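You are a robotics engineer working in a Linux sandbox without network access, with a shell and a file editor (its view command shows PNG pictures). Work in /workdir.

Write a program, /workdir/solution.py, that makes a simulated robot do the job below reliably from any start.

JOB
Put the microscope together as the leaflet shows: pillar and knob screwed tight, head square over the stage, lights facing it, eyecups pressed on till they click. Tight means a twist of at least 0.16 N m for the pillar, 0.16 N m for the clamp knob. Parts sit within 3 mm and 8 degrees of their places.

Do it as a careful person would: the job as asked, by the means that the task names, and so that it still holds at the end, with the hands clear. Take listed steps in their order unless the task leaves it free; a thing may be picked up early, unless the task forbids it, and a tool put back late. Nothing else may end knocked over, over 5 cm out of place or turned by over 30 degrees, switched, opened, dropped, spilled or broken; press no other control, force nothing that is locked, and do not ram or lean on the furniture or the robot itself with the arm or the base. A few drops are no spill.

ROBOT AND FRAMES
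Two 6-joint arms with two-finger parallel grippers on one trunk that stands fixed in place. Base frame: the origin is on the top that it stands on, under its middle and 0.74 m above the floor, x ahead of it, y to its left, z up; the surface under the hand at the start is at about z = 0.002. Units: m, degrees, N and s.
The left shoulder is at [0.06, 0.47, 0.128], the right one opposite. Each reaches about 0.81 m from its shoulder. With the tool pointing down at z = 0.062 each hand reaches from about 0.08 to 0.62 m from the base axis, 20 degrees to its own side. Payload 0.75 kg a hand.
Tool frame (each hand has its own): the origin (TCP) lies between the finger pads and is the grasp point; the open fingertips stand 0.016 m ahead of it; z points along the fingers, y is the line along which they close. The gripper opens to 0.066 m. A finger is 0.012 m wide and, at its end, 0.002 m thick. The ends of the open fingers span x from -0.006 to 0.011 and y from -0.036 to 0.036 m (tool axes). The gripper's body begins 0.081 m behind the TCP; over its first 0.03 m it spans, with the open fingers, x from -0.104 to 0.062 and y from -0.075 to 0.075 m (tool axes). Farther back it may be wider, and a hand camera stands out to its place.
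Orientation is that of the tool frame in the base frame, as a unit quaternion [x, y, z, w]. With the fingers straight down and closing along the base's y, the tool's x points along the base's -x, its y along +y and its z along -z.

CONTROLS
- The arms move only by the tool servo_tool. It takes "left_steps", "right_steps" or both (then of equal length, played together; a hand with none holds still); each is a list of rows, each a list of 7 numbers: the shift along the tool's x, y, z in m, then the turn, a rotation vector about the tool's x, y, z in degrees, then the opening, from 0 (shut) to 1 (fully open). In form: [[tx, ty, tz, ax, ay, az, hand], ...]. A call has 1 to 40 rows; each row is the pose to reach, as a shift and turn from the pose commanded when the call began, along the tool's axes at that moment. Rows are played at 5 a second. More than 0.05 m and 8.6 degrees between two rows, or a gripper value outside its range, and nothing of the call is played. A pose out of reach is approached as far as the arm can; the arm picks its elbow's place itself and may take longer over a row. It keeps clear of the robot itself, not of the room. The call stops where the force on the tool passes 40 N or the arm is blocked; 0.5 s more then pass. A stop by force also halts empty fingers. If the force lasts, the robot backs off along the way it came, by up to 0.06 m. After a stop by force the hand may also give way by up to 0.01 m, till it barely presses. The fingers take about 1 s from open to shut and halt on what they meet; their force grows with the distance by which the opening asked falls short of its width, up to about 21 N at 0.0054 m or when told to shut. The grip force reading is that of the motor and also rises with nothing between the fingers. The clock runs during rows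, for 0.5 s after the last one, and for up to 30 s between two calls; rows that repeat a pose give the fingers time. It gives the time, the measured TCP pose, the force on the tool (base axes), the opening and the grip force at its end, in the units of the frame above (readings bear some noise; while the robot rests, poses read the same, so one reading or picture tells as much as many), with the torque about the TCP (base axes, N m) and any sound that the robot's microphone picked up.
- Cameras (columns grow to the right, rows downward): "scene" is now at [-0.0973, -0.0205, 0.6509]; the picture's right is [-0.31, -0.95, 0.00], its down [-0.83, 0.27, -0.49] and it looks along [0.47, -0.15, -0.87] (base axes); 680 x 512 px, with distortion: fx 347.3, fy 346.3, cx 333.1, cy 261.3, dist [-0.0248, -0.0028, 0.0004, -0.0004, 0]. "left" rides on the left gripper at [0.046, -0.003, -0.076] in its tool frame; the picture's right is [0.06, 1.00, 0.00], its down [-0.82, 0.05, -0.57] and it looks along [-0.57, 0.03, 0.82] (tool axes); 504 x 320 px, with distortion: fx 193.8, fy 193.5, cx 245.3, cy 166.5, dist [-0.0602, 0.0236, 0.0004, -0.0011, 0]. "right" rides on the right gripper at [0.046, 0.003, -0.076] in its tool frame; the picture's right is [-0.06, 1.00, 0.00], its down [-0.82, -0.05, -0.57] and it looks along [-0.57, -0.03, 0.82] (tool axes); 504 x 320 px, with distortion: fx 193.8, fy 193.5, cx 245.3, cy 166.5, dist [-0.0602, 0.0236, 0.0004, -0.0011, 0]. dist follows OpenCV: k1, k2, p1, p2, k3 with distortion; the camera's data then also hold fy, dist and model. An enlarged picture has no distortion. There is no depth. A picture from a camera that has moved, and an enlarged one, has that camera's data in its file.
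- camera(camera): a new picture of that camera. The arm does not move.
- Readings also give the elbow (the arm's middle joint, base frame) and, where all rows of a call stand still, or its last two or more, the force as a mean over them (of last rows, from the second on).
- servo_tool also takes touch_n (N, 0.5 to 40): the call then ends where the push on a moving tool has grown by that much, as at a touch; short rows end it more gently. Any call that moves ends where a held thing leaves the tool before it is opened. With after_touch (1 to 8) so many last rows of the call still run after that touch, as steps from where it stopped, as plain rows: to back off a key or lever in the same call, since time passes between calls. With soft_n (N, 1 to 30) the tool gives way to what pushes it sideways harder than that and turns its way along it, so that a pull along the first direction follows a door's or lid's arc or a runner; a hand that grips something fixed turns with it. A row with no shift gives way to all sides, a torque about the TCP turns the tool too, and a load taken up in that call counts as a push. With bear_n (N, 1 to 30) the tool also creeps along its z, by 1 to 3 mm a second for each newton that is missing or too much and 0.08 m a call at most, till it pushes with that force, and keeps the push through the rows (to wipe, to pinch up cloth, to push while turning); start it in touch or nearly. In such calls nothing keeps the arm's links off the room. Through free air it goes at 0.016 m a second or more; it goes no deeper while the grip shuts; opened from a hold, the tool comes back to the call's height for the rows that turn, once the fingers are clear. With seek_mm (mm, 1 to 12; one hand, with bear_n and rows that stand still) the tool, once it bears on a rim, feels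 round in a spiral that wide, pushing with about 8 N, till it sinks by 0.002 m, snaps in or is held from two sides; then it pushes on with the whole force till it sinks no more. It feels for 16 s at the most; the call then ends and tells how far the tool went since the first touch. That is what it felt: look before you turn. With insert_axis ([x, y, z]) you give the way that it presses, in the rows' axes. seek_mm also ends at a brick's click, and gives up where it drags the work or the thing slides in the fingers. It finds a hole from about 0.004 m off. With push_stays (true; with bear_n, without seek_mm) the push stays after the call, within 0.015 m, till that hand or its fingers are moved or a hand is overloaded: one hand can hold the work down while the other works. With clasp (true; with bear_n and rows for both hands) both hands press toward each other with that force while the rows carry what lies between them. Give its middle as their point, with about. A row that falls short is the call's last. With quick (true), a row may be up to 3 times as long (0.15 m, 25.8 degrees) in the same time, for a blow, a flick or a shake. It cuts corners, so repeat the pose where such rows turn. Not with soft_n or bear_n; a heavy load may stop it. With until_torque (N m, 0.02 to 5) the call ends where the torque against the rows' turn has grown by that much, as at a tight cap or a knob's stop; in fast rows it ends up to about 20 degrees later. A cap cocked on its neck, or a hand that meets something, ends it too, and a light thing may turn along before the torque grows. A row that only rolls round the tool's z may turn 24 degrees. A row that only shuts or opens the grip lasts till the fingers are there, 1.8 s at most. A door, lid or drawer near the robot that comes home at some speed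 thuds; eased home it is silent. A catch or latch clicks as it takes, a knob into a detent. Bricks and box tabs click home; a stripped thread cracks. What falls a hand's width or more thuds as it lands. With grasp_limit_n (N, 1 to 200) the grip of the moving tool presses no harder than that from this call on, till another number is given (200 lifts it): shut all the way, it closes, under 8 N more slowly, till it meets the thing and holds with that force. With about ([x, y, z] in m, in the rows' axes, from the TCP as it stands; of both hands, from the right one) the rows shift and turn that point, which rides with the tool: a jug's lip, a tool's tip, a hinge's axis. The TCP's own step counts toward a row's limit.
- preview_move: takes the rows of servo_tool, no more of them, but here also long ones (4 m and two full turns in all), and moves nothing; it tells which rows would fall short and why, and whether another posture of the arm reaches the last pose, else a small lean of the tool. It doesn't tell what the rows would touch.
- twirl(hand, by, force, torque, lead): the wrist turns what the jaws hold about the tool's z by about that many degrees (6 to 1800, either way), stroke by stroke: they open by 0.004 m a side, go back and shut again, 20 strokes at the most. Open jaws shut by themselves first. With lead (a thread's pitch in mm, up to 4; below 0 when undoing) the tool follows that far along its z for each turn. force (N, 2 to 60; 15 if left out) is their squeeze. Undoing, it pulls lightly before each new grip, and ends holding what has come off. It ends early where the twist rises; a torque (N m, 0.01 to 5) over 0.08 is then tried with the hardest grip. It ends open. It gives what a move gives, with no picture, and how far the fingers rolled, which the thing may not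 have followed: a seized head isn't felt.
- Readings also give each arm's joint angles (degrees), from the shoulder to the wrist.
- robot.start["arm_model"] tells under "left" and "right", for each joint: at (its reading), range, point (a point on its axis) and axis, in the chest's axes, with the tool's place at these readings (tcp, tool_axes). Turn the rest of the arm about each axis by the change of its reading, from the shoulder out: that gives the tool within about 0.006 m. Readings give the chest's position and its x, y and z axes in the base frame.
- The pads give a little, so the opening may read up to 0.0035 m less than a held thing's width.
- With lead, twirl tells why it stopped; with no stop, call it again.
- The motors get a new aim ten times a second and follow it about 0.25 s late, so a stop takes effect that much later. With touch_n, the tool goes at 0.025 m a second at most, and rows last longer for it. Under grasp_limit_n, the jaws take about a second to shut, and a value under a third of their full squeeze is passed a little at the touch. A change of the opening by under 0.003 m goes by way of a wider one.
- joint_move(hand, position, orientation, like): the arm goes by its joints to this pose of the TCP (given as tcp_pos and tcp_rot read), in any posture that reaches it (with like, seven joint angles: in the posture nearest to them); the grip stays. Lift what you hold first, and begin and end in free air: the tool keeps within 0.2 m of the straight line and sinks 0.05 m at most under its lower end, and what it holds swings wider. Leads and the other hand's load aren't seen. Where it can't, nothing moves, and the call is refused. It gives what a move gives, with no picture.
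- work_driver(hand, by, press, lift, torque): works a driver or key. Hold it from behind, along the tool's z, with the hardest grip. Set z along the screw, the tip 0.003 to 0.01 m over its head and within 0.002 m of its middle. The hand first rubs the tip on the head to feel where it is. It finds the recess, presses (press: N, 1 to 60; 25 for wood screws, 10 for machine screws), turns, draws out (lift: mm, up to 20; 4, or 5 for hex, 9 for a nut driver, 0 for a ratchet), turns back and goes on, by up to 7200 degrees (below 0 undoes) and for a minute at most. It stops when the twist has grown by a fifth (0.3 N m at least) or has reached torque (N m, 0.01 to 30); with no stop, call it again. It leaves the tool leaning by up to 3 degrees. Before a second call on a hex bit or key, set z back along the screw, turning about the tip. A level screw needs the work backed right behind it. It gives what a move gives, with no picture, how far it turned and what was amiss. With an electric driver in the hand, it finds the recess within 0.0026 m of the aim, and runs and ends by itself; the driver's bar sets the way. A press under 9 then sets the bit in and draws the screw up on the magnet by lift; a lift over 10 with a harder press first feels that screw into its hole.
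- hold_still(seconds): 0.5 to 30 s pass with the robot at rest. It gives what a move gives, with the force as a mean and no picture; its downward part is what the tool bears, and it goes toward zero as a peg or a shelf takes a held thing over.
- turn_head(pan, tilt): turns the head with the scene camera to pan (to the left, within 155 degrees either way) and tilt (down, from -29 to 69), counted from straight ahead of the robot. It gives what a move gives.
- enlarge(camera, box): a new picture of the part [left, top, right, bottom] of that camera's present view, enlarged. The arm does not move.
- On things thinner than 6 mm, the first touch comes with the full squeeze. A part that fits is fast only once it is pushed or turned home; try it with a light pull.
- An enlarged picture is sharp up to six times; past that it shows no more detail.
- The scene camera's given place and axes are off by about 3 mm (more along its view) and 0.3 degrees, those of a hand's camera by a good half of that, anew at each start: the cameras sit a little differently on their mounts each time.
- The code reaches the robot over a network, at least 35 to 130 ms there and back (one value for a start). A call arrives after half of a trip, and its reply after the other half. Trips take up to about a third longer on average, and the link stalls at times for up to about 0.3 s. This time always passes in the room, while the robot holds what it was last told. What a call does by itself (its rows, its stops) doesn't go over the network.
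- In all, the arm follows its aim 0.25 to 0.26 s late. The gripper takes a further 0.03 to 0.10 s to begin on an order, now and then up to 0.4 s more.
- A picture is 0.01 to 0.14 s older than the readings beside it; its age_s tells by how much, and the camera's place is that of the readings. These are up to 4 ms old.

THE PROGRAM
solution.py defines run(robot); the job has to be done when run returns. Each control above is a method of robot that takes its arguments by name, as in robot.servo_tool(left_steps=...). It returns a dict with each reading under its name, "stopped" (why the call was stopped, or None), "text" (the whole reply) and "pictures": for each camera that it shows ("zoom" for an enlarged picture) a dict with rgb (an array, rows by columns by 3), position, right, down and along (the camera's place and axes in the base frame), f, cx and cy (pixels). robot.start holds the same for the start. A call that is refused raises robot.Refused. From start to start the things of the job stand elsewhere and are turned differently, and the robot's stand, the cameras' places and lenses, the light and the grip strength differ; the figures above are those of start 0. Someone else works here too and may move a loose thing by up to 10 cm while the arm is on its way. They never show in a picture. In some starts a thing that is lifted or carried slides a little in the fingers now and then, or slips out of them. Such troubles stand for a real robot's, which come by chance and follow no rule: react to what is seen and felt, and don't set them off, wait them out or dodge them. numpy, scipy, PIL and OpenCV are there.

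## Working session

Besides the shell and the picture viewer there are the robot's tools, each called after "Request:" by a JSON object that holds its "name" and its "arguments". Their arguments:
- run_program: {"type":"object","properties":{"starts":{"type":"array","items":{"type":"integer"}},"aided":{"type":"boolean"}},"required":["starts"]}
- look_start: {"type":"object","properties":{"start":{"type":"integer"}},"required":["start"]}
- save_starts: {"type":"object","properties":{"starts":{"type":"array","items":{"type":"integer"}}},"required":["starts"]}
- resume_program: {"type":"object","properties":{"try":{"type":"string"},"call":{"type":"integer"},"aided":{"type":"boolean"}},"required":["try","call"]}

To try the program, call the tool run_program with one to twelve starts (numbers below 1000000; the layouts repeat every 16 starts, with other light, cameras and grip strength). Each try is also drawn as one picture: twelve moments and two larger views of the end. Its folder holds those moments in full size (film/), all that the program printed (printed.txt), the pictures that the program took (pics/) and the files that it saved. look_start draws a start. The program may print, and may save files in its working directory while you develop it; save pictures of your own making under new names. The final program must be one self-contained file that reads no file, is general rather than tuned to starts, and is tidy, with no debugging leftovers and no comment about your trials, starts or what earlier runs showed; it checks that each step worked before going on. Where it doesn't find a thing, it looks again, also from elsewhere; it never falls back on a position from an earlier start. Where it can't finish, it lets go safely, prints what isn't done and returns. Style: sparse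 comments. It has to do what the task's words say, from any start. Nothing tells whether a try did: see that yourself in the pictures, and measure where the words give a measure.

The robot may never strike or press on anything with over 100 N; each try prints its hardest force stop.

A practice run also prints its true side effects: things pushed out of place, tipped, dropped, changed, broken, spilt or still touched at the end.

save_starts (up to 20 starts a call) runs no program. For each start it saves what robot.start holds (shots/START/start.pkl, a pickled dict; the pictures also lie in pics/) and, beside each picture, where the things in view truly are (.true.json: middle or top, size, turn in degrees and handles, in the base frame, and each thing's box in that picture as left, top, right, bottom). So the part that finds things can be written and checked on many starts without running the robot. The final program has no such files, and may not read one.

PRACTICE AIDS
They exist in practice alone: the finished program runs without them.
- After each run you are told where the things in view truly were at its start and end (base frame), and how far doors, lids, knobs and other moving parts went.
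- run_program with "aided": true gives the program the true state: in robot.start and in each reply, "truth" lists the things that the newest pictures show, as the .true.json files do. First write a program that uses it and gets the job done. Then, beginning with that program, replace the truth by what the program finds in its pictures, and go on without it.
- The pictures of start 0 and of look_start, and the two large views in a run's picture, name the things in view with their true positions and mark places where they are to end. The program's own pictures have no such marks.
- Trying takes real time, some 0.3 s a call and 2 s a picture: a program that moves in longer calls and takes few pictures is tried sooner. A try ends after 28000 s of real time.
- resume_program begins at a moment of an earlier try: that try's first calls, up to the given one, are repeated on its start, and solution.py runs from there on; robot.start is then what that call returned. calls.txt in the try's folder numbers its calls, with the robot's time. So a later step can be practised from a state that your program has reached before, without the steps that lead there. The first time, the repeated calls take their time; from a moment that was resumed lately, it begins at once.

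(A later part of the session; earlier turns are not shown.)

```bash
cd /workdir; cat src/e_view.py src/f_scan.py
```

```text
# ---------------------------------------------------------------- pictures

def ramp(x, zero, one):
    return np.clip((x - zero) / (one - zero), 0, 1)


def camera_pose(picture):
    u, _, vt = np.linalg.svd(np.column_stack([picture['right'], picture['down'], picture['along']]))
    return pose(u @ vt, picture['position'])


def white_of(picture):
    rgb = picture['rgb'][::3, ::3].reshape(-1, 3).astype(float)
    grey = rgb[np.ptp(rgb, axis=1) < 0.17 * rgb.max(1)]
    level_ = grey.sum(1)
    return np.median(grey[level_ > 0.85 * np.percentile(level_, 97)], axis=0)


def likeness(rgb):
    """How well white-balanced colours fit each of the materials, from 0 to 1."""
    r, g, b = rgb[..., 0], rgb[..., 1], rgb[..., 2]
    high, low = np.maximum(np.maximum(r, g), b), np.minimum(np.minimum(r, g), b)
    tint = (high - low) / (high + 0.1)
    black = ramp(high, 0.58, 0.36) * ramp(high - low, 0.15, 0.07)
    blue = ramp((b - r) / (b + 0.1), 0.1, 0.22) * ramp((b - g) / (b + 0.1), 0.0, 0.08)
    steel = ramp(high, 0.15, 0.3) * (0.4 + 0.6 * ramp(tint, 0.5, 0.3))
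    white = ramp(high, 0.3, 0.5) * ramp(tint, 0.4, 0.25)
    grey = ramp(high, 0.75, 0.55) * ramp(high - low, 0.14, 0.07)
    wood = ramp((r - b) / (r + 0.1), 0.2, 0.35)
    return np.stack([blue, black, grey, wood, white, steel, black, np.ones_like(r)], -1)


def view_of(picture, camera, white):
    rgb, f, centre = picture['rgb'], picture['f'], vec(picture['cx'], picture['cy'])
    if picture.get('dist') is not None:
        lens = [np.array([[f, 0, centre[0]], [0, fy, centre[1]], [0, 0, 1]]) for fy in (picture.get('fy', f), f)]
        rgb = cv2.undistort(rgb, lens[0], np.asarray(picture['dist'], float), None, lens[1])
    return View(cv2.GaussianBlur((rgb / white).astype(np.float32), (0, 0), 0.7), f, centre, camera)


class View:
    """A white-balanced picture without distortion, and the camera that took it."""

    def __init__(self, rgb, f, centre, camera):
        self.rgb, self.f, self.centre, self.camera = rgb, f, centre, camera
        self.K = np.array([[f, 0, centre[0]], [0, f, centre[1]], [0, 0, 1]])
        self.size, self.robot_then = vec(rgb.shape[1], rgb.shape[0]), None

    @property
    def eye(self):
        return self.camera.T[:3, 3]

    def scene(self, body, others):
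        """The body and what may hide it; an earlier picture shows the robot as it stood then."""
        if self.robot_then:
            others = [b for b in others if b.kind] + self.robot_then
        return [body] + [b for b in others if b is not body]

    def project(self, points):
        c = apply(inv(self.camera.T), points)
        return self.centre + self.f * c[..., :2] / np.maximum(c[..., 2:], 1e-3)

    def rays(self, pixels):
        xy = (pixels - self.centre) / self.f
        return unit(np.concatenate([xy, np.ones_like(xy[..., :1])], -1)) @ self.camera.T[:3, :3].T

    def shows(self, pixels, border=3):
        return np.all((pixels >= border) & (pixels < self.size - 1 - border), -1)

    def sample(self, pixels):
        p = pixels.astype(np.float32)
        return cv2.remap(self.rgb, p[..., 0], p[..., 1], cv2.INTER_LINEAR, borderMode=cv2.BORDER_REPLICATE)

    def scale(self, point):
        """Pixels to the metre at that point."""
        return self.f / max(apply(inv(self.camera.T), point)[2], 0.02)


class Outline:
    """Points on the edges of a body that a view should show, with the material on either side."""

    def __init__(self, view, body, others=(), spacing=6.0, most=350):
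        self.view, self.body = view, body
        T, eye, mesh = body.T, view.eye, body.mesh
        edges = mesh.outline(apply(inv(T), eye))
        ends = apply(T, mesh.points[edges])
        pixels = view.project(ends)
        ahead = np.all((ends - eye) @ view.camera.T[:3, 2] > 0.01, 1)
        ahead &= np.all((pixels.max(1) > 0) & (pixels.min(1) < view.size), 1)
        along = pixels[:, 1] - pixels[:, 0]
        length = np.minimum(np.linalg.norm(along, axis=1), view.size[0]) * ahead
        total = np.r_[0, np.cumsum(length)]
        marks = np.arange(0.5, total[-1], max(spacing, total[-1] / most))
        k = np.searchsorted(total, marks) - 1
        share = ((marks - total[k]) / length[k])[:, None]
        points = ends[k, 0] * (1 - share) + ends[k, 1] * share
        at, normal = view.project(points), unit(along[k]) @ np.array([[0, 1], [-1, 0]])
        rays = view.rays(np.concatenate([at, at - 1.5 * normal, at + 1.5 * normal]))
        depth, colour, face, who = (a.reshape((3, -1) + a.shape[1:]) for a in cast(view.scene(body, others), eye, rays))
        distance = np.linalg.norm(points - eye, axis=1)
        keep = view.shows(at) & (depth[0] > distance - 0.6 * MM)
        keep &= np.all((who[1:] <= 0) | (depth[1:] > distance - 3 * MM), 0)
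        same = colour[1] == colour[2]
        with np.errstate(invalid='ignore'):
            smooth = (np.sum(face[1] * face[2], 1) > 0.85) & (np.abs(depth[1] - depth[2]) < 3 * MM)
        keep &= ~(same & (smooth | (colour[1] == NOTHING)))
        self.edges, self.share = edges[k][keep], share[keep]
        self.local, self.at, self.normal = apply(inv(T), points[keep]), at[keep], normal[keep]
        self.sides = np.where(colour[1:, keep] == ROBOT, BLACK, colour[1:, keep])
        self.faint = self.sides[0] == self.sides[1]
        self.outward = ((who[1] == 0) * 1.0 - (who[2] == 0))[keep]

    def search(self, reach):
        """Finds up to four likely edges along each point's normal."""
        steps = np.arange(-int(reach) - 4, int(reach) + 5)
        n = len(self.at)
        self.offsets, self.weights = np.zeros((n, 4)), np.zeros((n, 4))
        if not n:
            return
        line = self.at[:, None] + steps[:, None] * self.normal[:, None]
        side = self.normal[:, None, ::-1] * vec(-1.2, 1.2)
        rgb = (self.view.sample(line - side) + self.view.sample(line) + self.view.sample(line + side)) / 3
        slope = np.linalg.norm(rgb[:, 2:] - rgb[:, :-2], axis=2)
        before, here, after = slope[:, 1:-3], slope[:, 2:-2], slope[:, 3:-1]
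        i, j = np.nonzero((here > before) & (here >= after) & self.view.shows(line[:, 3:-3], 1))
        a, b = (rgb[i, j] + rgb[i, j + 1]) / 2, (rgb[i, j + 5] + rgb[i, j + 6]) / 2
        weight = np.zeros(here.shape)
        weight[i, j] = edge_weight(a, b, here[i, j], self.sides[0][i], self.sides[1][i])
        offset = steps[3:-3] + 0.5 * (before - after) / np.minimum(before - 2 * here + after, -1e-6)
        best = np.argsort(-weight * np.exp(-0.3 * (steps[3:-3] / reach) ** 2), 1)[:, :4]
        self.offsets, self.weights = np.take_along_axis(offset, best, 1), np.take_along_axis(weight, best, 1)

    def match(self, width):
        """Each point's way to its edge in pixels, and the trust in it."""
        now = np.sum((self.view.project(apply(self.body.T, self.local)) - self.at) * self.normal, 1)
        way = self.offsets - now[:, None]
        w = self.weights ** 2 * np.exp(-0.5 * (way / width) ** 2)
        total = w.sum(1)
        return (w * way).sum(1) / (total + 1e-9), total / (total + 0.15) * np.where(self.faint, 0.4, 1)

    def support(self, width):
        """How many of the clear edge points were found, and how many there are."""
        return ramp(self.match(width)[1][~self.faint], 0.1, 0.6).sum(), int((~self.faint).sum())


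def edge_weight(a, b, slope, first, second):
    k = np.arange(len(a))
    like_a, like_b = likeness(a), likeness(b)
    same = first == second
    contrast = slope / (0.25 + (a + b).mean(1) / 2)
    weight = ramp(contrast, 0.015, np.where(same, 0.15, 0.25)) ** 0.7
    weight *= (0.1 + 0.9 * like_a[k, first]) * (0.1 + 0.9 * like_b[k, second])
    rise = (b - a).mean(1) / (slope + 1e-6)
    dark = (first == BLACK) * 1.0 - (second == BLACK)
    weight *= np.where(dark == 0, 1, ramp(rise * dark, -0.1, 0.25))
    for material in (BLUE, BLACK, WOOD):
        weight *= 1 - 0.6 * ~same * ((first == material) * like_b[:, material] + (second == material) * like_a[:, material])
    return weight


def slopes(outline, bodies):
    """Pixels that each outline point moves along its normal, for a shift and turn of each body."""
    view = outline.view
    C = view.camera.T
    points = apply(outline.body.T, outline.local)
    c = apply(inv(C), points)
    n = outline.normal
    g = np.column_stack([n, -np.sum(n * c[:, :2], 1) / c[:, 2]]) * (view.f / c[:, 2:]) @ C[:3, :3].T
    J = np.zeros((len(points), 6 * len(bodies)))
    for k, body in enumerate(bodies):
        sign = outline.body.rides_on(body) * 1.0 - view.camera.rides_on(body)
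        if sign:
            J[:, 6 * k:6 * k + 6] = sign * np.column_stack([g, np.cross(points - body.T[:3, 3], g)])
    return J


def doubt(mm, degrees, axes=None, pivot=np.zeros(3)):
    """Information matrix of a pose known to so many mm and degrees, along the axes and about a pivot off its origin."""
    sigma = np.r_[np.broadcast_to(mm, 3) * MM, np.radians(np.broadcast_to(degrees, 3))]
    A = np.kron(np.eye(2), np.eye(3) if axes is None else axes[:3, :3])
    A[3:] += np.cross(pivot, A[:3].T).T
    return A @ np.diag(sigma ** -2.0) @ A.T


def fit(views, bodies, free, others=(), reaches=(6, 2.5, 1.2), priors=None, most=350):
    """Moves the free bodies (a dict of their information matrices) till the outlines lie on the pictures' edges.

    Reaches are in mm. Returns the share of the outlines that was found, and the covariance of the free poses."""
    movers = list(free)
    start = {b: (priors or {}).get(b, b.local) for b in movers}
    scene = list(bodies) + [b for b in others if b not in bodies]
    for reach in reaches:
        outlines = [Outline(v, b, scene, most=most) for v in views for b in bodies]
        for o in outlines:
            o.scale = o.view.scale(o.body.middle) * MM
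            o.reach = float(np.clip(reach * o.scale, 3, 70))
            o.search(o.reach)
        for width in (0.6, 0.5, 0.4, 0.3, 0.25, 0.2):
            H, rhs = np.zeros((6 * len(movers),) * 2), np.zeros(6 * len(movers))
            for k, b in enumerate(movers):
                s = slice(6 * k, 6 * k + 6)
                H[s, s] = free[b]
                rhs[s] = free[b] @ gap(b.T, start[b] if b.parent is None else b.parent.T @ start[b])
            for o in outlines:
                if len(o.at):
                    blur = max(width * o.reach, 0.9)
                    way, trust = o.match(blur)
                    J = slopes(o, movers)
                    w = trust / (1.0 + (0.3 * o.scale) ** 2 + (0.7 * blur) ** 2)
                    swell = w * o.outward / np.sqrt(w @ o.outward ** 2 + (0.3 + 0.15 * o.scale) ** -2)
                    H += J.T @ (J * w[:, None]) - np.outer(swell @ J, swell @ J)
                    rhs += J.T @ (w * way) - (swell @ J) * (swell @ way)
            step = np.linalg.solve(H, rhs) if movers else ()
            locals_ = []
            for k, b in enumerate(movers):
                T = moved(b.T, step[6 * k:6 * k + 6])
                locals_.append(T if b.parent is None else inv(b.parent.T) @ T)
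            for b, local in zip(movers, locals_):
                b.local = local
    found, sought = np.sum([o.support(max(1.2, 0.35 * o.scale)) for o in outlines], 0)
    return found / (sought + 5), np.linalg.inv(H)


# ---------------------------------------------------------------- finding parts

MAP_SCALE = 1100
DOWN = np.column_stack([-EY, -EX, -EZ])


def map_of(views, area):
    """The views of one camera, joined as if it had looked straight down at the area (x0, x1, y0, y1)."""
    x0, x1, y0, y1 = area
    eye = views[0].eye
    size = int((y1 - y0) * MAP_SCALE), int((x1 - x0) * MAP_SCALE)
    top = View(np.zeros((size[1], size[0], 3), np.float32), eye[2] * MAP_SCALE,
               vec(y1 - eye[1], x1 - eye[0]) * MAP_SCALE, Body(local=pose(DOWN, eye)))
    top.seen = np.zeros(size[::-1], bool)
    for view in views:
        H = view.K @ view.camera.T[:3, :3].T @ DOWN @ np.linalg.inv(top.K)
        rgb, seen = (cv2.warpPerspective(a, H, size, flags=cv2.INTER_LINEAR | cv2.WARP_INVERSE_MAP)
                     for a in (view.rgb, np.ones(view.rgb.shape[:2], np.float32)))
        seen = seen > 0.999
        top.rgb[seen] = rgb[seen]
        top.seen |= seen
    return top


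def edge_maps(top):
    """For each material and each of 16 directions, how well an edge of it shows near each pixel."""
    gx, gy = (cv2.Sobel(top.rgb, -1, *d) / 4 for d in ((1, 0), (0, 1)))
    xx, yy, xy = (np.sum(a * b, 2) for a, b in ((gx, gx), (gy, gy), (gx, gy)))
    slope = np.sqrt((xx + yy + np.hypot(xx - yy, 2 * xy)) / 2) * cv2.erode(top.seen.astype(np.uint8), np.ones((7, 7)))
    v, u = np.nonzero(slope > 0.04)
    turn = np.arctan2(2 * xy[v, u], (xx - yy)[v, u]) / 2
    at, normal = np.column_stack([u, v]), np.column_stack([np.cos(turn), np.sin(turn)])
    pick = lambda a, k: a[tuple(np.clip(np.round(at + k * normal), 0, top.size - 1).astype(int).T[::-1])]
    ridge = slope[v, u] >= np.maximum(pick(slope, 1), pick(slope, -1))
    sides = pick(top.rgb, -2.3)[ridge], pick(top.rgb, 2.3)[ridge]
    v, u, turn = v[ridge], u[ridge], turn[ridge] * 8 / np.pi
    maps = np.zeros((ROBOT, 16) + slope.shape, np.uint8)
    for material in range(ROBOT):
        for flip in (0, 1):
            weight = edge_weight(sides[flip], sides[1 - flip], slope[v, u], np.full(len(v), material), np.full(len(v), NOTHING))
            for k in (-1, 0, 1):
                way = np.round(turn).astype(int) + k
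                maps[material, (way + 8 * flip) % 16, v, u] = 255 * weight * ramp(np.abs(way - turn), 1.6, 0.7)
        for layer in maps[material]:
            layer[:] = np.maximum(cv2.dilate(layer, np.ones((3, 3))), cv2.dilate(layer, np.ones((7, 7))) // 4 * 3)
    return maps


def scan(top, maps, kind, ups, area, floor, most):
    """The likeliest poses of a part in the area, from laying its outline over the edge maps."""
    mesh, eye = MESHES[kind], top.eye
    step = 0.003 if mesh.radius < 0.05 else 0.004
    x, y = np.meshgrid(np.arange(area[0], area[1], step), np.arange(area[2], area[3], step))
    spots = ((eye[1] - y) + 1j * (eye[0] - x)).ravel().astype(np.complex64)
    probe = View(np.empty((4000, 4000, 0)), top.f, vec(2000, 2000), top.camera)
    height, width = maps.shape[2:]
    band = np.round(np.abs(spots) / (0.25 * eye[2]) - 0.5)
    found = []
    for up in ups:
        still = kind in ROUND and abs(up[2]) == 1
        yaws = [0] if still else np.linspace(0, 360, int(np.clip(900 * mesh.radius, 24, 80)), endpoint=False)
        for b in np.unique(band):
            radius, here = (b + 0.5) * 0.25 * eye[2], spots[band == b]
            far, outward = np.abs(here), here / (np.abs(here) + 1e-9)
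            turn = np.angle(here) * 8 / np.pi
            for yaw in yaws:
                body = Body(mesh, resting(kind, up, yaw, eye[:2] - (0, radius), floor))
                o = Outline(probe, body, spacing=3, most=120)
                k = np.flatnonzero(~o.faint)
                k = k[np.argsort(np.arange(len(k)) * 0.618 % 1)]
                points = apply(body.T, o.local[k]) - eye
                offset = (-points[:, 1] - radius - 1j * points[:, 0]).astype(np.complex64)
                gain = (-top.f / points[:, 2]).astype(np.float32)
                way = np.arctan2(o.normal[k, 1], o.normal[k, 0]) * 8 / np.pi + 8 * (o.sides[0, k] > o.sides[1, k]) + 32.5
                material = o.sides[:, k].min(0)
                alive, total = np.arange(len(here)), np.zeros(len(here))
                for part, need in ((slice(0, 5), 0.25), (slice(5, 16), 0.35), (slice(16, None), 0.4)):
                    p = (far[alive, None] + offset[part]) * gain[part] * outward[alive, None]
                    u = np.clip(p.real + top.centre[0] + 0.5, 0, width - 1).astype(int)
                    v = np.clip(p.imag + top.centre[1] + 0.5, 0, height - 1).astype(int)
                    total[alive] += maps[material[part], (turn[alive, None] + way[part]).astype(int) & 15, v, u].sum(1)
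                    alive = alive[total[alive] > need * 255 * min(part.stop or len(k), len(k))]
                for i in alive[np.argsort(-total[alive])[:40]]:
                    found.append((total[i] / 255 / len(k), up, yaw - turn[i] * 22.5, eye[:2] - (here[i].imag, here[i].real)))
    poses = []
    for _, up, yaw, at in sorted(found, key=lambda f: -f[0])[:1500]:
        T = resting(kind, up, yaw, at, floor)
        if all(apart(kind, T, other) > 0.012 for other in poses):
            poses.append(T)
            if len(poses) == most:
                break
    return poses


def apart(kind, A, B):
    """How far the farthest point of a part moves from one pose to the other."""
    points = MESHES[kind].points[::7]
    if kind in ROUND:
        points = points * EZ
    return float(np.linalg.norm(apply(A, points) - apply(B, points), axis=1).max())


def colour_share(view, body, others):
    """How much of the body's visible surface has its proper colour, and how much of it is in view."""
    points = apply(body.T, body.mesh.skin[::max(1, len(body.mesh.skin) // 300)])
    at = view.project(points)
    rays = view.rays(at)
    _, colour, _, who = cast(view.scene(body, others), view.eye, rays)
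    mine = (who == 0) & view.shows(at)
    if not mine.any():
        return 0.0, 0.0
    return float(likeness(view.sample(at[None, mine])[0])[np.arange(mine.sum()), colour[mine]].mean()), float(mine.mean())


def quality(view, body, others):
    """From 0 to 1: how well the view bears out that the body is where it is thought to be."""
    o = Outline(view, body, others, spacing=4)
    if len(o.at) < 12:
        return 0.0
    width = max(1.2, 0.4 * view.scale(body.middle) * MM)
    o.search(3 * width)
    found = ramp(o.match(width)[1] / np.where(o.faint, 0.4, 1), 0.1, 0.7)
    weight = np.where(o.faint, 0.3, 1)
    colours, visible = colour_share(view, body, others)
    return float(found @ weight / (weight.sum() + 2) * ramp(colours, 0.3, 0.85) * ramp(visible, -0.5, 0.6))


def lying_doubt(body):
    """What is known of a part's pose from its lying on the table, or on something low."""
    if abs(body.T[2, 2]) < 0.9:
        along = unit(body.T[:3, 2] * (1, 1, 0) + 1e-6)
        return doubt((6, 6, 2), (25, 6, 20), np.column_stack([along, np.cross(EZ, along), EZ]))
    tilt = 1.5 if body.kind in ROUND else 0.3
    return doubt((6, 6, 0.7), (tilt, tilt, 20))


def detect(top, wanted, known, area, ups=USUAL, floor=0.001, guesses=()):
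    """Bodies for the wanted kinds, the plainest ones first."""
    maps, offers = edge_maps(top), []
    for kind in dict.fromkeys(wanted):
        poses = scan(top, maps, kind, ups.get(kind, []), area, floor, 24 if kind == 'light' else 8)
        for T in poses + [T for k, T in guesses if k == kind]:
            body = Body(MESHES[kind], T, kind=kind)
            fit([top], [body], {body: lying_doubt(body)}, known, (4, 2.5, 1.5), most=150)
            offers.append(body)
    wanted, bodies = list(wanted), []
    while offers:
        others = known + bodies
        scores = [quality(top, b, others) for b in offers]
        best = offers[int(np.argmax([s * (1 + 2 * b.mesh.radius) for s, b in zip(scores, offers)]))]
        best.score = scores[offers.index(best)]
        if best.score < 0.45:
            break
        offers.remove(best)
        if not any(overlap(best, b) for b in others):
            bodies.append(best)
            wanted.remove(best.kind)
        offers = [b for b in offers if b.kind in wanted]
    return bodies


def overlap(a, b):
    """Whether two bodies claim the same room."""
    if norm(a.middle - b.middle) > a.mesh.radius + b.mesh.radius:
        return False
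    if a.mesh.radius > b.mesh.radius:
        a, b = b, a
    near = cKDTree(apply(b.T, b.mesh.skin)).query(apply(a.T, a.mesh.skin))[0]
    return np.mean(near < 0.004) > (0.3 if a.kind != 'light' or b.kind == 'light' else 0.5)
```

```bash
cd /workdir; cat src/g_arm.py src/h_plan.py
```

```text
# ---------------------------------------------------------------- the arms

WIDEST = 0.066
PLAY = vec(0.32, 0.46, 0.53, 0.21, 0.11, 0.33)  # degrees by which friction keeps each joint behind its aim
STIFFNESS = 2000  # N for each m by which the aim lies too deep
SAG = vec(0, -0.65, -0.55, 0.1, 0, 0)


class Trouble(Exception):
    pass


def zoom_box(view, points, border):
    at = view.project(points)
    low, high = np.maximum(at.min(0) - border, 0), np.minimum(at.max(0) + border, view.size)
    return [int(v) for v in np.r_[low, high]] if np.all(high - low > 12) else None


class Eye(Body):
    """One of the robot's cameras, on the head or on an arm."""

    def __init__(self, robot, name, picture, arm=None):
        super().__init__(parent=arm and arm.hand)
        self.robot, self.name, self.arm = robot, name, arm
        self.T, self.white = camera_pose(picture), white_of(picture)
        self.lens, self.mount = view_of(picture, self, self.white), self.local

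    def view(self, balance=False):
        picture = self.robot.camera(camera=self.name)['pictures'][self.name]
        if balance:
            self.white = white_of(picture)
        if self.arm:
            self.arm.note(camera_pose(picture) @ inv(self.mount), self.arm.q)
        return view_of(picture, self, self.white)

    def zoom(self, points, border=8):
        """A list with an enlarged view of the points, or with none if they are out of sight."""
        box = zoom_box(self.lens, points, border)
        return [view_of(self.robot.enlarge(camera=self.name, box=box)['pictures']['zoom'], self, self.white)] if box else []

    def tiles(self, box, across, down):
        us, vs = np.linspace(box[0], box[2], across + 1), np.linspace(box[1], box[3], down + 1)
        pairs = [np.array([[us[i], vs[j]], [us[i + 1], vs[j + 1]]]) for i in range(across) for j in range(down)]
        return [view for pair in pairs for view in self.zoom(self.lens.eye + self.lens.rays(pair), 3)]


class Arm:
    """An arm, with a running estimate of how its true joints and hand differ from their readings."""

    def __init__(self, robot, side):
        self.robot, self.side = robot, side
        self.hand = Body(PALM)
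        self.fingers = [Body(mesh, parent=self.hand) for mesh in FINGERS]
        self.error = np.zeros(12)
        self.spread = np.diag(np.r_[1.2, 1.2, 1.5, 2.2, 2.5, 2.5, [3 * MM] * 3, [0.006] * 3] ** 2)
        self.q, self.held, self.grasp, self.opening = None, None, None, WIDEST
        self.calibrated = self.clicked = False
        self.read(robot.start)
        self.aim, self.play = self.q, PLAY
        self.eye = Eye(robot, side, robot.start['pictures'][side], self)

    @property
    def T(self):
        return self.hand.T

    def true(self, q):
        return moved(chain(self.side, q + self.error[:6])[0], self.error[6:])

    def reach(self, poses, margin=1.0):
        """The readings at which the hand truly has these poses; NaN where it can't."""
        q = joints_for(self.side, rot(-self.error[9:]) @ poses[..., :3, :3], poses[..., :3, 3] - self.error[6:9]) - self.error[:6]
        good = np.all((q > LIMITS[:, 0] + margin) & (q < LIMITS[:, 1] - margin), -1) & (q[..., 4] > 8)
        return np.where(good[..., None], q, np.nan)

    def joints(self, T, margin=1.0):
        q = self.reach(T, margin)
        return None if np.isnan(q).any() else q

    def near(self, T):
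        q = self.joints(T, -5)
        if q is None:
            raise Trouble(f'the {self.side} arm does not reach')
        return q

    def note(self, T, q):
        """Takes up a reading of the tool's pose, with joint angles that are near it."""
        weight = np.repeat([1 / (0.1 * MM), 1 / 0.001], 3)
        J = weight[:, None] * jacobian(self.side, q)
        q = q + np.linalg.solve(J.T @ J + np.eye(6) / 0.3 ** 2, J.T @ (weight * gap(chain(self.side, q)[0], T)))
        if self.q is not None:
            travel = np.abs(q - self.q)
            self.spread += np.diag(np.r_[0.03 ** 2 * (travel + travel.mean()), np.repeat([0.1 * MM, 0.0002], 3) ** 2 * (travel.sum() + 10)])
        self.q, self.hand.T = q, self.true(q)

    def read(self, reply):
        value = lambda name: reply[f'{self.side}_{name}']
        self.note(pose(Rotation.from_quat(value('tcp_rot')).as_matrix(), value('tcp_pos')),
                  np.delete(value('joint angles'), 2) * MIRROR[self.side])
        self.width, self.force, self.torque = value('grip_width'), vec(*value('force')), vec(*value('torque'))
        for finger, sign in zip(self.fingers, (1, -1)):
            finger.local = shift(0, sign * self.width / 2, 0)
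        return reply

    def slopes(self):
        return np.hstack([jacobian(self.side, self.q + self.error[:6]), np.eye(6)])

    def doubt(self):
        A = self.slopes()
        return np.linalg.inv(A @ self.spread @ A.T)

    def learn(self, covariance):
        """Takes up the hand's pose as the pictures have just shown it."""
        A, seen = self.slopes(), self.T
        before = A @ self.spread @ A.T
        gain = self.spread @ A.T @ np.linalg.inv(before)
        self.error += gain @ gap(self.true(self.q), seen)
        self.error[6:] += gap(self.true(self.q), seen)
        self.spread += gain @ (covariance + np.linalg.inv(doubt(0.4, 0.12)) - before) @ gain.T

    def links(self):
        """Bodies that enclose the upper arm, the forearm and the hand."""
        places = chain(self.side, self.q)[1]
        return [Body(LINK, pose(swing(EZ, b - a), a)) for a, b in zip(places[1:3], places[2:4])] + [self.hand] + self.fingers

    def servo(self, rows, **options):
        reply = self.read(self.robot.servo_tool(**{self.side + '_steps': [[float(v) for v in row] for row in rows]}, **options))
        self.clicked |= 'click' in reply['text']
        if 'commanded pose is now the measured' in reply['text']:
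            self.aim = self.q - SAG
        return reply

    def stay(self, rows=1, **options):
        return self.servo([[0] * 6 + [self.opening / WIDEST]] * rows, **options)

    def grip(self, opening, newtons=200):
        self.opening = min(opening, WIDEST)
        self.stay(2, grasp_limit_n=newtons)

    def press(self, newtons, rows=5, **options):
        """Pushes straight down."""
        now, lower = (chain(self.side, q)[0] for q in (self.q, self.near(raised(self.T, -0.01))))
        axis = now[:3, :3].T @ unit(lower[:3, 3] - now[:3, 3])
        reply = self.stay(rows, bear_n=newtons, insert_axis=[float(v) for v in axis], **options)
        sunk = self.near(raised(self.T, -newtons / STIFFNESS))
        if not reply['stopped']:
            self.aim = sunk + np.clip(8 * (sunk - self.q), -self.play, self.play)

    def relax(self):
        """Takes the aim back to where the arm stands, so that it presses on nothing."""
        step = inv(chain(self.side, self.aim + SAG)[0]) @ chain(self.side, self.q + SAG)[0]
        self.aim = self.q
        self.servo([np.r_[step[:3, 3], np.degrees(rotvec(step)), self.opening / WIDEST] * np.r_[[s] * 6, 1] for s in (0.5, 1)])

    def roll(self, to, stride=23, **options):
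        """Turns the last joint to that angle; tells whether something stopped it."""
        steps = np.linspace(0, to - self.aim[5], int(abs(to - self.aim[5]) / stride) + 2)[1:]
        stopped = self.servo([[0, 0, 0, 0, 0, a, self.opening / WIDEST] for a in steps], **options)['stopped']
        self.aim = np.r_[self.aim[:5], self.q[5]]
        return bool(stopped)

    def follow(self, path, touching=False):
        """Plays joint angles, a row each, aiming ahead of the joints' friction."""
        while len(path):
            part, path = path[:20], path[20:]
            start, before, rows, play = self.q, self.q, [], self.play
            lead = old_lead = np.clip(self.aim - self.q, -play, play)
            origin = inv(chain(self.side, self.aim + SAG)[0])
            for q in part:
                lead = np.clip(lead + 8 * (q - before), -play, play)
                step, before, self.aim = origin @ chain(self.side, q + lead + SAG)[0], q, q + lead
                rows.append(np.r_[step[:3, 3], np.degrees(rotvec(step)), self.opening / WIDEST])
            reply = self.servo(rows)
            if reply['stopped']:
                raise Trouble(f'the {self.side} arm was stopped: {reply["stopped"]}')
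            if not touching:
                if np.abs(before - start).max() < 2:
                    beyond = np.clip((self.q - before) * np.sign(lead), -0.2, 0.2) * (np.abs(lead - old_lead) > 1.5 * play)
                    self.play = np.clip(play - 0.2 * beyond, 0.4 * PLAY, 1.4 * PLAY)
                driven = (np.abs(self.q - start) > 0.25) & (np.abs(lead) == play)
                self.aim = self.q + np.where(driven, np.sign(lead) * self.play, np.clip(self.aim - self.q, -self.play, self.play))

    def paced(self, stations, stride):
        """Rows through the joint angles of the stations, with a gentle start and end."""
        fine = np.concatenate([np.linspace(a, b, int(np.abs(b - a).max() / 4) + 2) for a, b in zip(stations, stations[1:])])
        poses = [chain(self.side, q)[0] for q in fine]
        steps = np.array([gap(a, b) for a, b in zip(poses, poses[1:])])
        cost = np.maximum(np.linalg.norm(steps[:, :3], axis=1) / stride, np.degrees(np.linalg.norm(steps[:, 3:], axis=1)) / 6.5)
        way = np.r_[0, np.cumsum(cost + 1e-9)]
        speeds = np.r_[0.5, np.ones(int(way[-1])), 0.5] if way[-1] > 0.2 else np.ones(1)
        marks = np.cumsum(speeds) / speeds.sum() * way[-1]
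        return np.column_stack([np.interp(marks, way, column) for column in fine.T])

    def line(self, A, B, margin=1.0):
        """Joint angles along the straight line between two poses, or None."""
        d = gap(A, B)
        stations = [self.joints(moved(A, d * s), margin) for s in np.linspace(0, 1, int(norm(d[:3]) / 0.015) + 2)]
        if any(q is None for q in stations) or np.abs(np.diff(stations, axis=0)).max() > 45:
            return None
        return stations

    def glide(self, T, stride=0.015, touching=False):
        stations = self.line(self.T, T, -5)
        if stations is None:
            raise Trouble(f'the {self.side} arm has no straight way')
        self.follow(self.paced([self.q] + stations[1:], stride), touching)

    def settle(self, T, mm=0.8, point=np.zeros(3)):
        """Brings a point that rides on the hand to its place."""
        for tries in range(6):
            miss = apply(T, point) - apply(self.T, point)
            slack = mm * (1 + 0.1 * tries)
            if norm(miss * (1, 1, 0.6)) < slack * MM and np.degrees(norm(gap(self.T, T)[3:])) < max(slack, 0.8):
                break
            self.glide(T)


# ---------------------------------------------------------------- planning

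TABLE, TIP, STEEPEST = 0.002, 16.0, 62
FINGER_DOTS = [np.vstack([p[p[:, 2] > -0.02], q[q[:, 2] <= -0.02]]) for p, q in ((m.skin, m.dots(6 * MM)) for m in FINGERS)]
PALM_DOTS = PALM.dots(11 * MM)
ROBOT_DOTS = Mesh(
    piece([(50, 0), (50, 20), (28, 20), (28, 600)], ROBOT),
    *[piece([(105, 0), (105, 25), (68, 25), (68, 170), (0, 170)], ROBOT, shift(1000 * p * (1, 1, 0))) for p in SHOULDER.values()]).dots(6 * MM)

# Where each part may be pinched: the point (mm), the width there, the way across, how far the tips may pass the point, and a cost.
PINCHES = {
    'plate': [((0, 0, 6), 59.6, EY, (3.0,), 0)],
    'light': [((0, 0, z), 15.6, EX, (7.0, 4.5, 2.5), cost) for z, cost in ((23, 0), (27, 0.15), (19, 0.3))]
    + [((0, 0, 45), 5.6, EX, (4.5, 2.5), 3), ((0, 0, 4), 9.5, EX, (4.5, 2.5), 3.5)],
    'pillar': [((0, 0, 83), 30, EY, (13.0,), 0), ((0, 0, 62), 30, EY, (10.0, 7.0), 0.15)],
    'bracket': [((0, 74, 30), 31.6, EX, (10.0,), 0), ((0, 60, 22), 42.4, EZ, (10.0,), 3)],
    'knob': [((0, 0, 17.5), 33.2, EY, (10.0,), 0)],
    'head': [((0, 0, 66), 55, EY, (6.5,), 0), ((0, 0, 30), 48.6, EX, (8.0,), 3)],
    'eyepiece': [((0, 0, 27), 29.4, EY, (6.0,), 0)],
    'eyecup': [((0, 0, 14), 38, EY, (8.0,), 0)],
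}
SCREWED = ('pillar', 'knob')
MAKESHIFT = 3


class Grasp:
    def __init__(self, mesh, point, width, closing, lean, depth, cost, play):
        self.point, self.closing, self.lean, self.depth, self.cost = vec(*point), closing, lean, depth, cost
        self.width, self.opening = width * MM, min(width * MM + play, WIDEST)
        self.tool = self.frame(closing)
        x, _, z = apply(inv(self.tool), mesh.points).T
        self.standoff = max(0.04, 0.03 - z[np.abs(x) < 0.022].min(initial=0))

    def frame(self, closing):
        R = tool_axes(rot(closing, self.lean) @ (EX if abs(closing[2]) == 1 else -EZ), closing)
        return pose(R, (self.point - R @ (0.3, 0, TIP - self.depth)) * MM)

    def tool_at(self, part):
        """The tool's pose for the part as it now lies, with the fingertips clear of what it lies on."""
        closing = self.closing
        if part.kind in ROUND + ('light',) and abs(part.T[2, 2]) < 0.9:
            across = unit(np.cross(part.T[2, :3], EZ))
            closing = across * np.sign(across @ closing)
        T = part.T @ self.frame(closing)
        short = lowest(part) + 1.5 * MM - apply(T, finger_dots(self.opening))[:, 2].min()
        return backed(T, max(short, 0) / -T[2, 2])


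def lowest(body):
    return apply(body.T, body.mesh.points)[:, 2].min()


def grasps(part, cramped=False):
    """The ways to hold a part as it lies; the cramped ones open less and take it anywhere."""
    def closings(way):
        if part.kind == 'light':
            across = unit(np.cross(part.T[2, :3], EZ))
            return [across, -across] if part.T[2, 2] < 0.9 else [level(a) for a in range(0, 360, 45)]
        return [way] if part.kind in ROUND else [way, -way]

    options = [Grasp(part.mesh, point, width, closing, lean, depth, cost + 0.25 * k + 0.6 * (play < 0.016), play)
               for point, width, way, depths, cost in PINCHES[part.kind] if cramped or cost < MAKESHIFT
               for k, depth in enumerate(depths) for closing in closings(way) for play in (0.016, 0.009)[:1 + cramped]
               for lean in np.arange(-180, 180, 15 if cramped else 7.5)]
    tree = cKDTree(part.mesh.skin)

    def fits(grasp):
        hand = np.vstack([finger_dots(grasp.width + extra) for extra in (0.005, 0.016)] + [PALM_DOTS])
        hand = np.vstack([apply(backed(grasp.tool, d), hand) for d in (0, 0.012, 0.024)])
        hand = hand[np.all((hand > tree.mins - 2 * MM) & (hand < tree.maxes + 2 * MM), 1)]
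        return tree.query(hand, distance_upper_bound=2 * MM)[0].min(initial=1) > 1.6 * MM

    downs = [-T[2, :3] for T in twins(part.kind, part.T)[:2]]
    return [g for g in options if min(abs(g.lean) - 30, *(angle(g.tool[:3, 2], down) for down in downs)) < STEEPEST and fits(g)]


def finger_dots(width):
    return np.vstack([dots + sign * EY * width / 2 for dots, sign in zip(FINGER_DOTS, (1, -1))])


def twins(kind, T):
    """The poses in which a part looks just the same."""
    if kind not in ROUND:
        return [T, T @ pose(rot(EZ, 180))] if kind == 'head' else [T]
    if abs(T[2, 2]) > 0.9:
        return [T @ pose(rot(EZ, a)) for a in range(0, 360, 15)]
    return [T @ pose(rot(EZ, heading(T[2, :3]) + a)) for a in (0, 180)]


def backed(T, distance):
    return T @ shift(0, 0, -distance)


def raised(T, height):
    return shift(0, 0, height) @ T


class Room:
    """Tells how far a hand and its load stay from everything else."""

    def __init__(self, bodies, walls, watcher, shunned=()):
        self.watcher, self.shunned = watcher, shunned
        dots = np.vstack([walls, ROBOT_DOTS] + [apply(b.T, b.mesh.skin) for b in bodies])
        self.tree, roof = cKDTree(dots, 32, balanced_tree=False), np.full((256, 256), -1.0)
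        np.maximum.at(roof, self.cells(dots), dots[:, 2])
        self.roofs = {k: cv2.dilate(roof, np.ones((2 * k + 1,) * 2)) for k in (2, 3, 9, 16)}

    @staticmethod
    def cells(points):
        return tuple((points[:, :2].T * 100 + 128).astype(int))

    def free(self, points, cm=3):
        """The least distance from the points to anything, up to so many cm."""
        most = cm / 100
        points = points[points[:, 2] < self.roofs[cm][self.cells(points)] + most]
        for some in points[::12], points:
            most = self.tree.query(some, distance_upper_bound=most)[0].min(initial=most)
        return most

    def around(self, arm, q, widths, floor=TABLE):
        """The clearance of the fingers, and of the rest of the arm."""
        T, places, _ = chain(arm.side, q + arm.error[:6])
        T = moved(T, arm.error[6:])
        fingers, palm = apply(T, np.vstack([finger_dots(w) for w in widths])), apply(T, PALM_DOTS)
        forearm = self.free(np.linspace(places[2], places[3], 10), 9) - 0.05
        return (self.free(fingers, 2) if fingers[:, 2].min() > floor + 1.4 * MM else 0.0,
                min(self.free(palm, 3) - 0.004, palm[:, 2].min() - TABLE, forearm))


def posture_costs(arm, grasp, poses):
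    """How awkward it is for the arm to hold a part in these poses."""
    T = poses @ grasp.tool
    tilt = np.degrees(np.arccos(np.clip(-T[..., 2, 2], -1, 1)))
    if tilt.min() > STEEPEST:
        return tilt + np.inf
    q = arm.reach(np.array([T, backed(T, grasp.standoff), raised(T, 0.045)]), 6)
    cost = (tilt / 40) ** 2 + 0.3 * (q[0, ..., 3] / 90) ** 2 + 0.3 * (q[0, ..., 5] / 150) ** 4
    cost += 3 * ramp(q[..., 4].min(0), 35, 10) + 3 * ramp(q[..., 2].min(0), 40, 15)
    return np.where((tilt < STEEPEST) & (np.ptp(q, axis=0).max(-1) < 45), cost, np.inf)


class Site:
    """The poses that a part may have at one end of a move, and what it costs an arm to hold it there."""

    def __init__(self, room, part, poses):
        self.room, self.poses = room, np.array(poses)
        self.floor, self.bounds, self.costs = lowest(Body(part.mesh, poses[0])), {}, {}

    def postures(self, arm, grasp):
        if (arm, grasp) not in self.bounds:
            self.bounds[arm, grasp] = posture_costs(arm, grasp, self.poses)
        return self.bounds[arm, grasp]

    def crowding(self, arm, grasp, T):
        stances = [(T, (grasp.opening, (grasp.opening + grasp.width) / 2, grasp.width))]
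        stances += [(way(T, d), (grasp.opening,)) for way, far in ((backed, grasp.standoff), (raised, 0.035)) for d in (0.015, far)]
        fingers = rest = np.inf
        for P, widths in stances:
            q = arm.joints(P)
            fingers, rest = np.minimum((fingers, rest), (0, 0) if q is None else self.room.around(arm, q, widths, self.floor))
            if fingers < 1.8 * MM or rest < 6 * MM:
                return np.inf
        sights = apply(T, np.array([[x, y, 0.012] for x in (-0.012, 0.012) for y in (-0.012, 0.012)]))
        hidden = np.mean(cast([Body(PALM, T)], self.room.watcher, unit(sights - self.room.watcher))[3] >= 0)
        failed = sum(norm(d[:3]) < 0.02 and norm(d[3:]) < 0.5 for d in (gap(T, P) for P in self.room.shunned))
        return 3 * ramp(fingers, 8 * MM, 1 * MM) ** 2 + 3 * ramp(rest, 22 * MM, 5 * MM) ** 2 + 0.8 * hidden + 1.5 * failed

    def best(self, arm, grasp):
        """The least cost, and the part's pose for it."""
        if (arm, grasp) not in self.costs:
            bounds, best = self.postures(arm, grasp), (np.inf, None)
            for k in np.argsort(bounds):
                if bounds[k] >= best[0] - 0.1:
                    break
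                best = min(best, (bounds[k] + self.crowding(arm, grasp, self.poses[k] @ grasp.tool), self.poses[k]), key=lambda b: b[0])
            self.costs[arm, grasp] = best
        return self.costs[arm, grasp]


class Anywhere:
    """The site of a part that is in the hand already, or that has no further goal."""

    def postures(self, arm, grasp):
        return np.zeros(1)

    def best(self, arm, grasp):
        return 0.0, None


class Move:
    def __init__(self, cost=np.inf, arm=None, grasp=None, start=None, end=None):
        self.cost, self.arm, self.grasp, self.start, self.end = cost, arm, grasp, start, end


def best_move(start, end, holds, limit=np.inf):
    """The cheapest of the holds (an arm and a grasp each) for taking a part from one site to the other."""
    best = Move(limit)
    holds = [hold for hold in holds if start.postures(*hold).min() < limit]
    bounds = [hold[1].cost + start.postures(*hold).min() + end.postures(*hold).min() for hold in holds]
    for k in np.argsort(bounds):
        if bounds[k] >= best.cost - 0.1:
            break
        arm, grasp = holds[k]
        first, A = start.best(arm, grasp)
        if grasp.cost + first + end.postures(arm, grasp).min() < best.cost:
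            second, B = end.best(arm, grasp)
            best = min(best, Move(grasp.cost + first + second, arm, grasp, A, B), key=lambda m: m.cost)
    return best if best.arm else Move()


def best_detour(room, part, start, end, stops, holds_in, holds_out, limit=30):
    """The cost of the cheapest way by one of the stops (a cost and its poses each), and the move to that stop."""
    if not stops:
        return np.inf, Move()
    poses = np.array([T for _, twin in stops for T in twin])
    firsts = np.cumsum([0] + [len(twin) for _, twin in stops[:-1]])
    bounds, usable = np.array([cost for cost, _ in stops]), []
    for site, holds in (start, holds_in), (end, holds_out):
        bound = np.full(len(stops), np.inf)
        usable.append([])
        for arm, grasp in sorted(holds, key=lambda hold: hold[1].cost + site.postures(*hold).min()):
            if site.postures(arm, grasp).min() < limit:
                here = grasp.cost + np.minimum.reduceat(posture_costs(arm, grasp, poses), firsts)
                if np.any(here + site.postures(arm, grasp).min() < np.minimum(bound + 1, limit)) and site.best(arm, grasp)[0] < limit:
                    bound = np.minimum(bound, here + site.best(arm, grasp)[0])
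                    usable[-1].append((arm, grasp))
        bounds = bounds + bound
    best = (limit, Move())
    for k in np.argsort(bounds)[:60]:
        if bounds[k] >= best[0] - 0.5:
            break
        stop, left = Site(room, part, stops[k][1]), best[0] - stops[k][0]
        onward = best_move(stop, end, usable[1], left).cost
        first = best_move(start, stop, usable[0], left - onward)
        if first.arm:
            best = (stops[k][0] + first.cost + onward, first)
    return best if best[1].arm else (np.inf, Move())


def lying_up(part):
    """What will point up when the part is put on its side, much as it lies."""
    up = part.T[2, :3] * (1, 1, 0) if part.kind == 'light' else EX
    ups = [unit(up + 1e-9) * np.cos(a) + EZ * np.sin(a) for a in np.radians(np.arange(-25, 26))]
    return min(ups, key=lambda u: part.mesh.middle * EZ @ u - (part.mesh.points @ u).min())


def route(room, arm, T, load):
    """Joint stations from where the arm is to a pose, lifted as far as it takes to pass everything."""
    end, best = arm.joints(T), (0.0, None)
    if end is None:
        raise Trouble(f'the {arm.side} arm does not reach')

    def above(P, height):
        Q = raised(P, max(height - P[2, 3], 0))
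        inward = unit((SHOULDER[arm.side] - P[:3, 3]) * (1, 1, 0))
        for pull in np.arange(0, 0.2, 0.02):
            q = arm.joints(shift(inward * pull) @ Q)
            if q is not None and q[2] > 22 or pull == 0 and height <= P[2, 3]:
                return q
        return None

    def clearance(q):
        clear = min(room.around(arm, q, (max(arm.opening, arm.width),)))
        P = arm.true(q)
        points = apply(P, np.vstack([load, [0, arm.width / 2, TIP * MM]]))
        return min(clear, room.free(points), points[:, 2].min() - TABLE)

    ends = [(arm.T, clearance(arm.q)), (T, clearance(end))]
    for height in np.r_[0, np.arange(min(arm.T[2, 3], T[2, 3]) + 0.03, 0.45, 0.035)]:
        stations = [arm.q, above(arm.T, height), above(T, height), end]
        if any(q is None for q in stations) or max(np.abs(stations[k] - stations[k + 1]).max() for k in (0, 2)) > 100:
            continue
        share = 1.0
        for q in arm.paced(stations, 0.02):
            place = arm.true(q)[:3, 3]
            need = min([0.018] + [0.7 * clear + 0.2 * norm(place - P[:3, 3]) for P, clear in ends])
            share = min(share, clearance(q) / max(need, 1e-4))
            if share < best[0]:
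                break
        if share >= 1:
            return stations
        best = max(best, (share, stations), key=lambda b: b[0])
    if best[0] < 0.5:
        raise Trouble(f'the {arm.side} arm has no clear way')
    return best[1]
```

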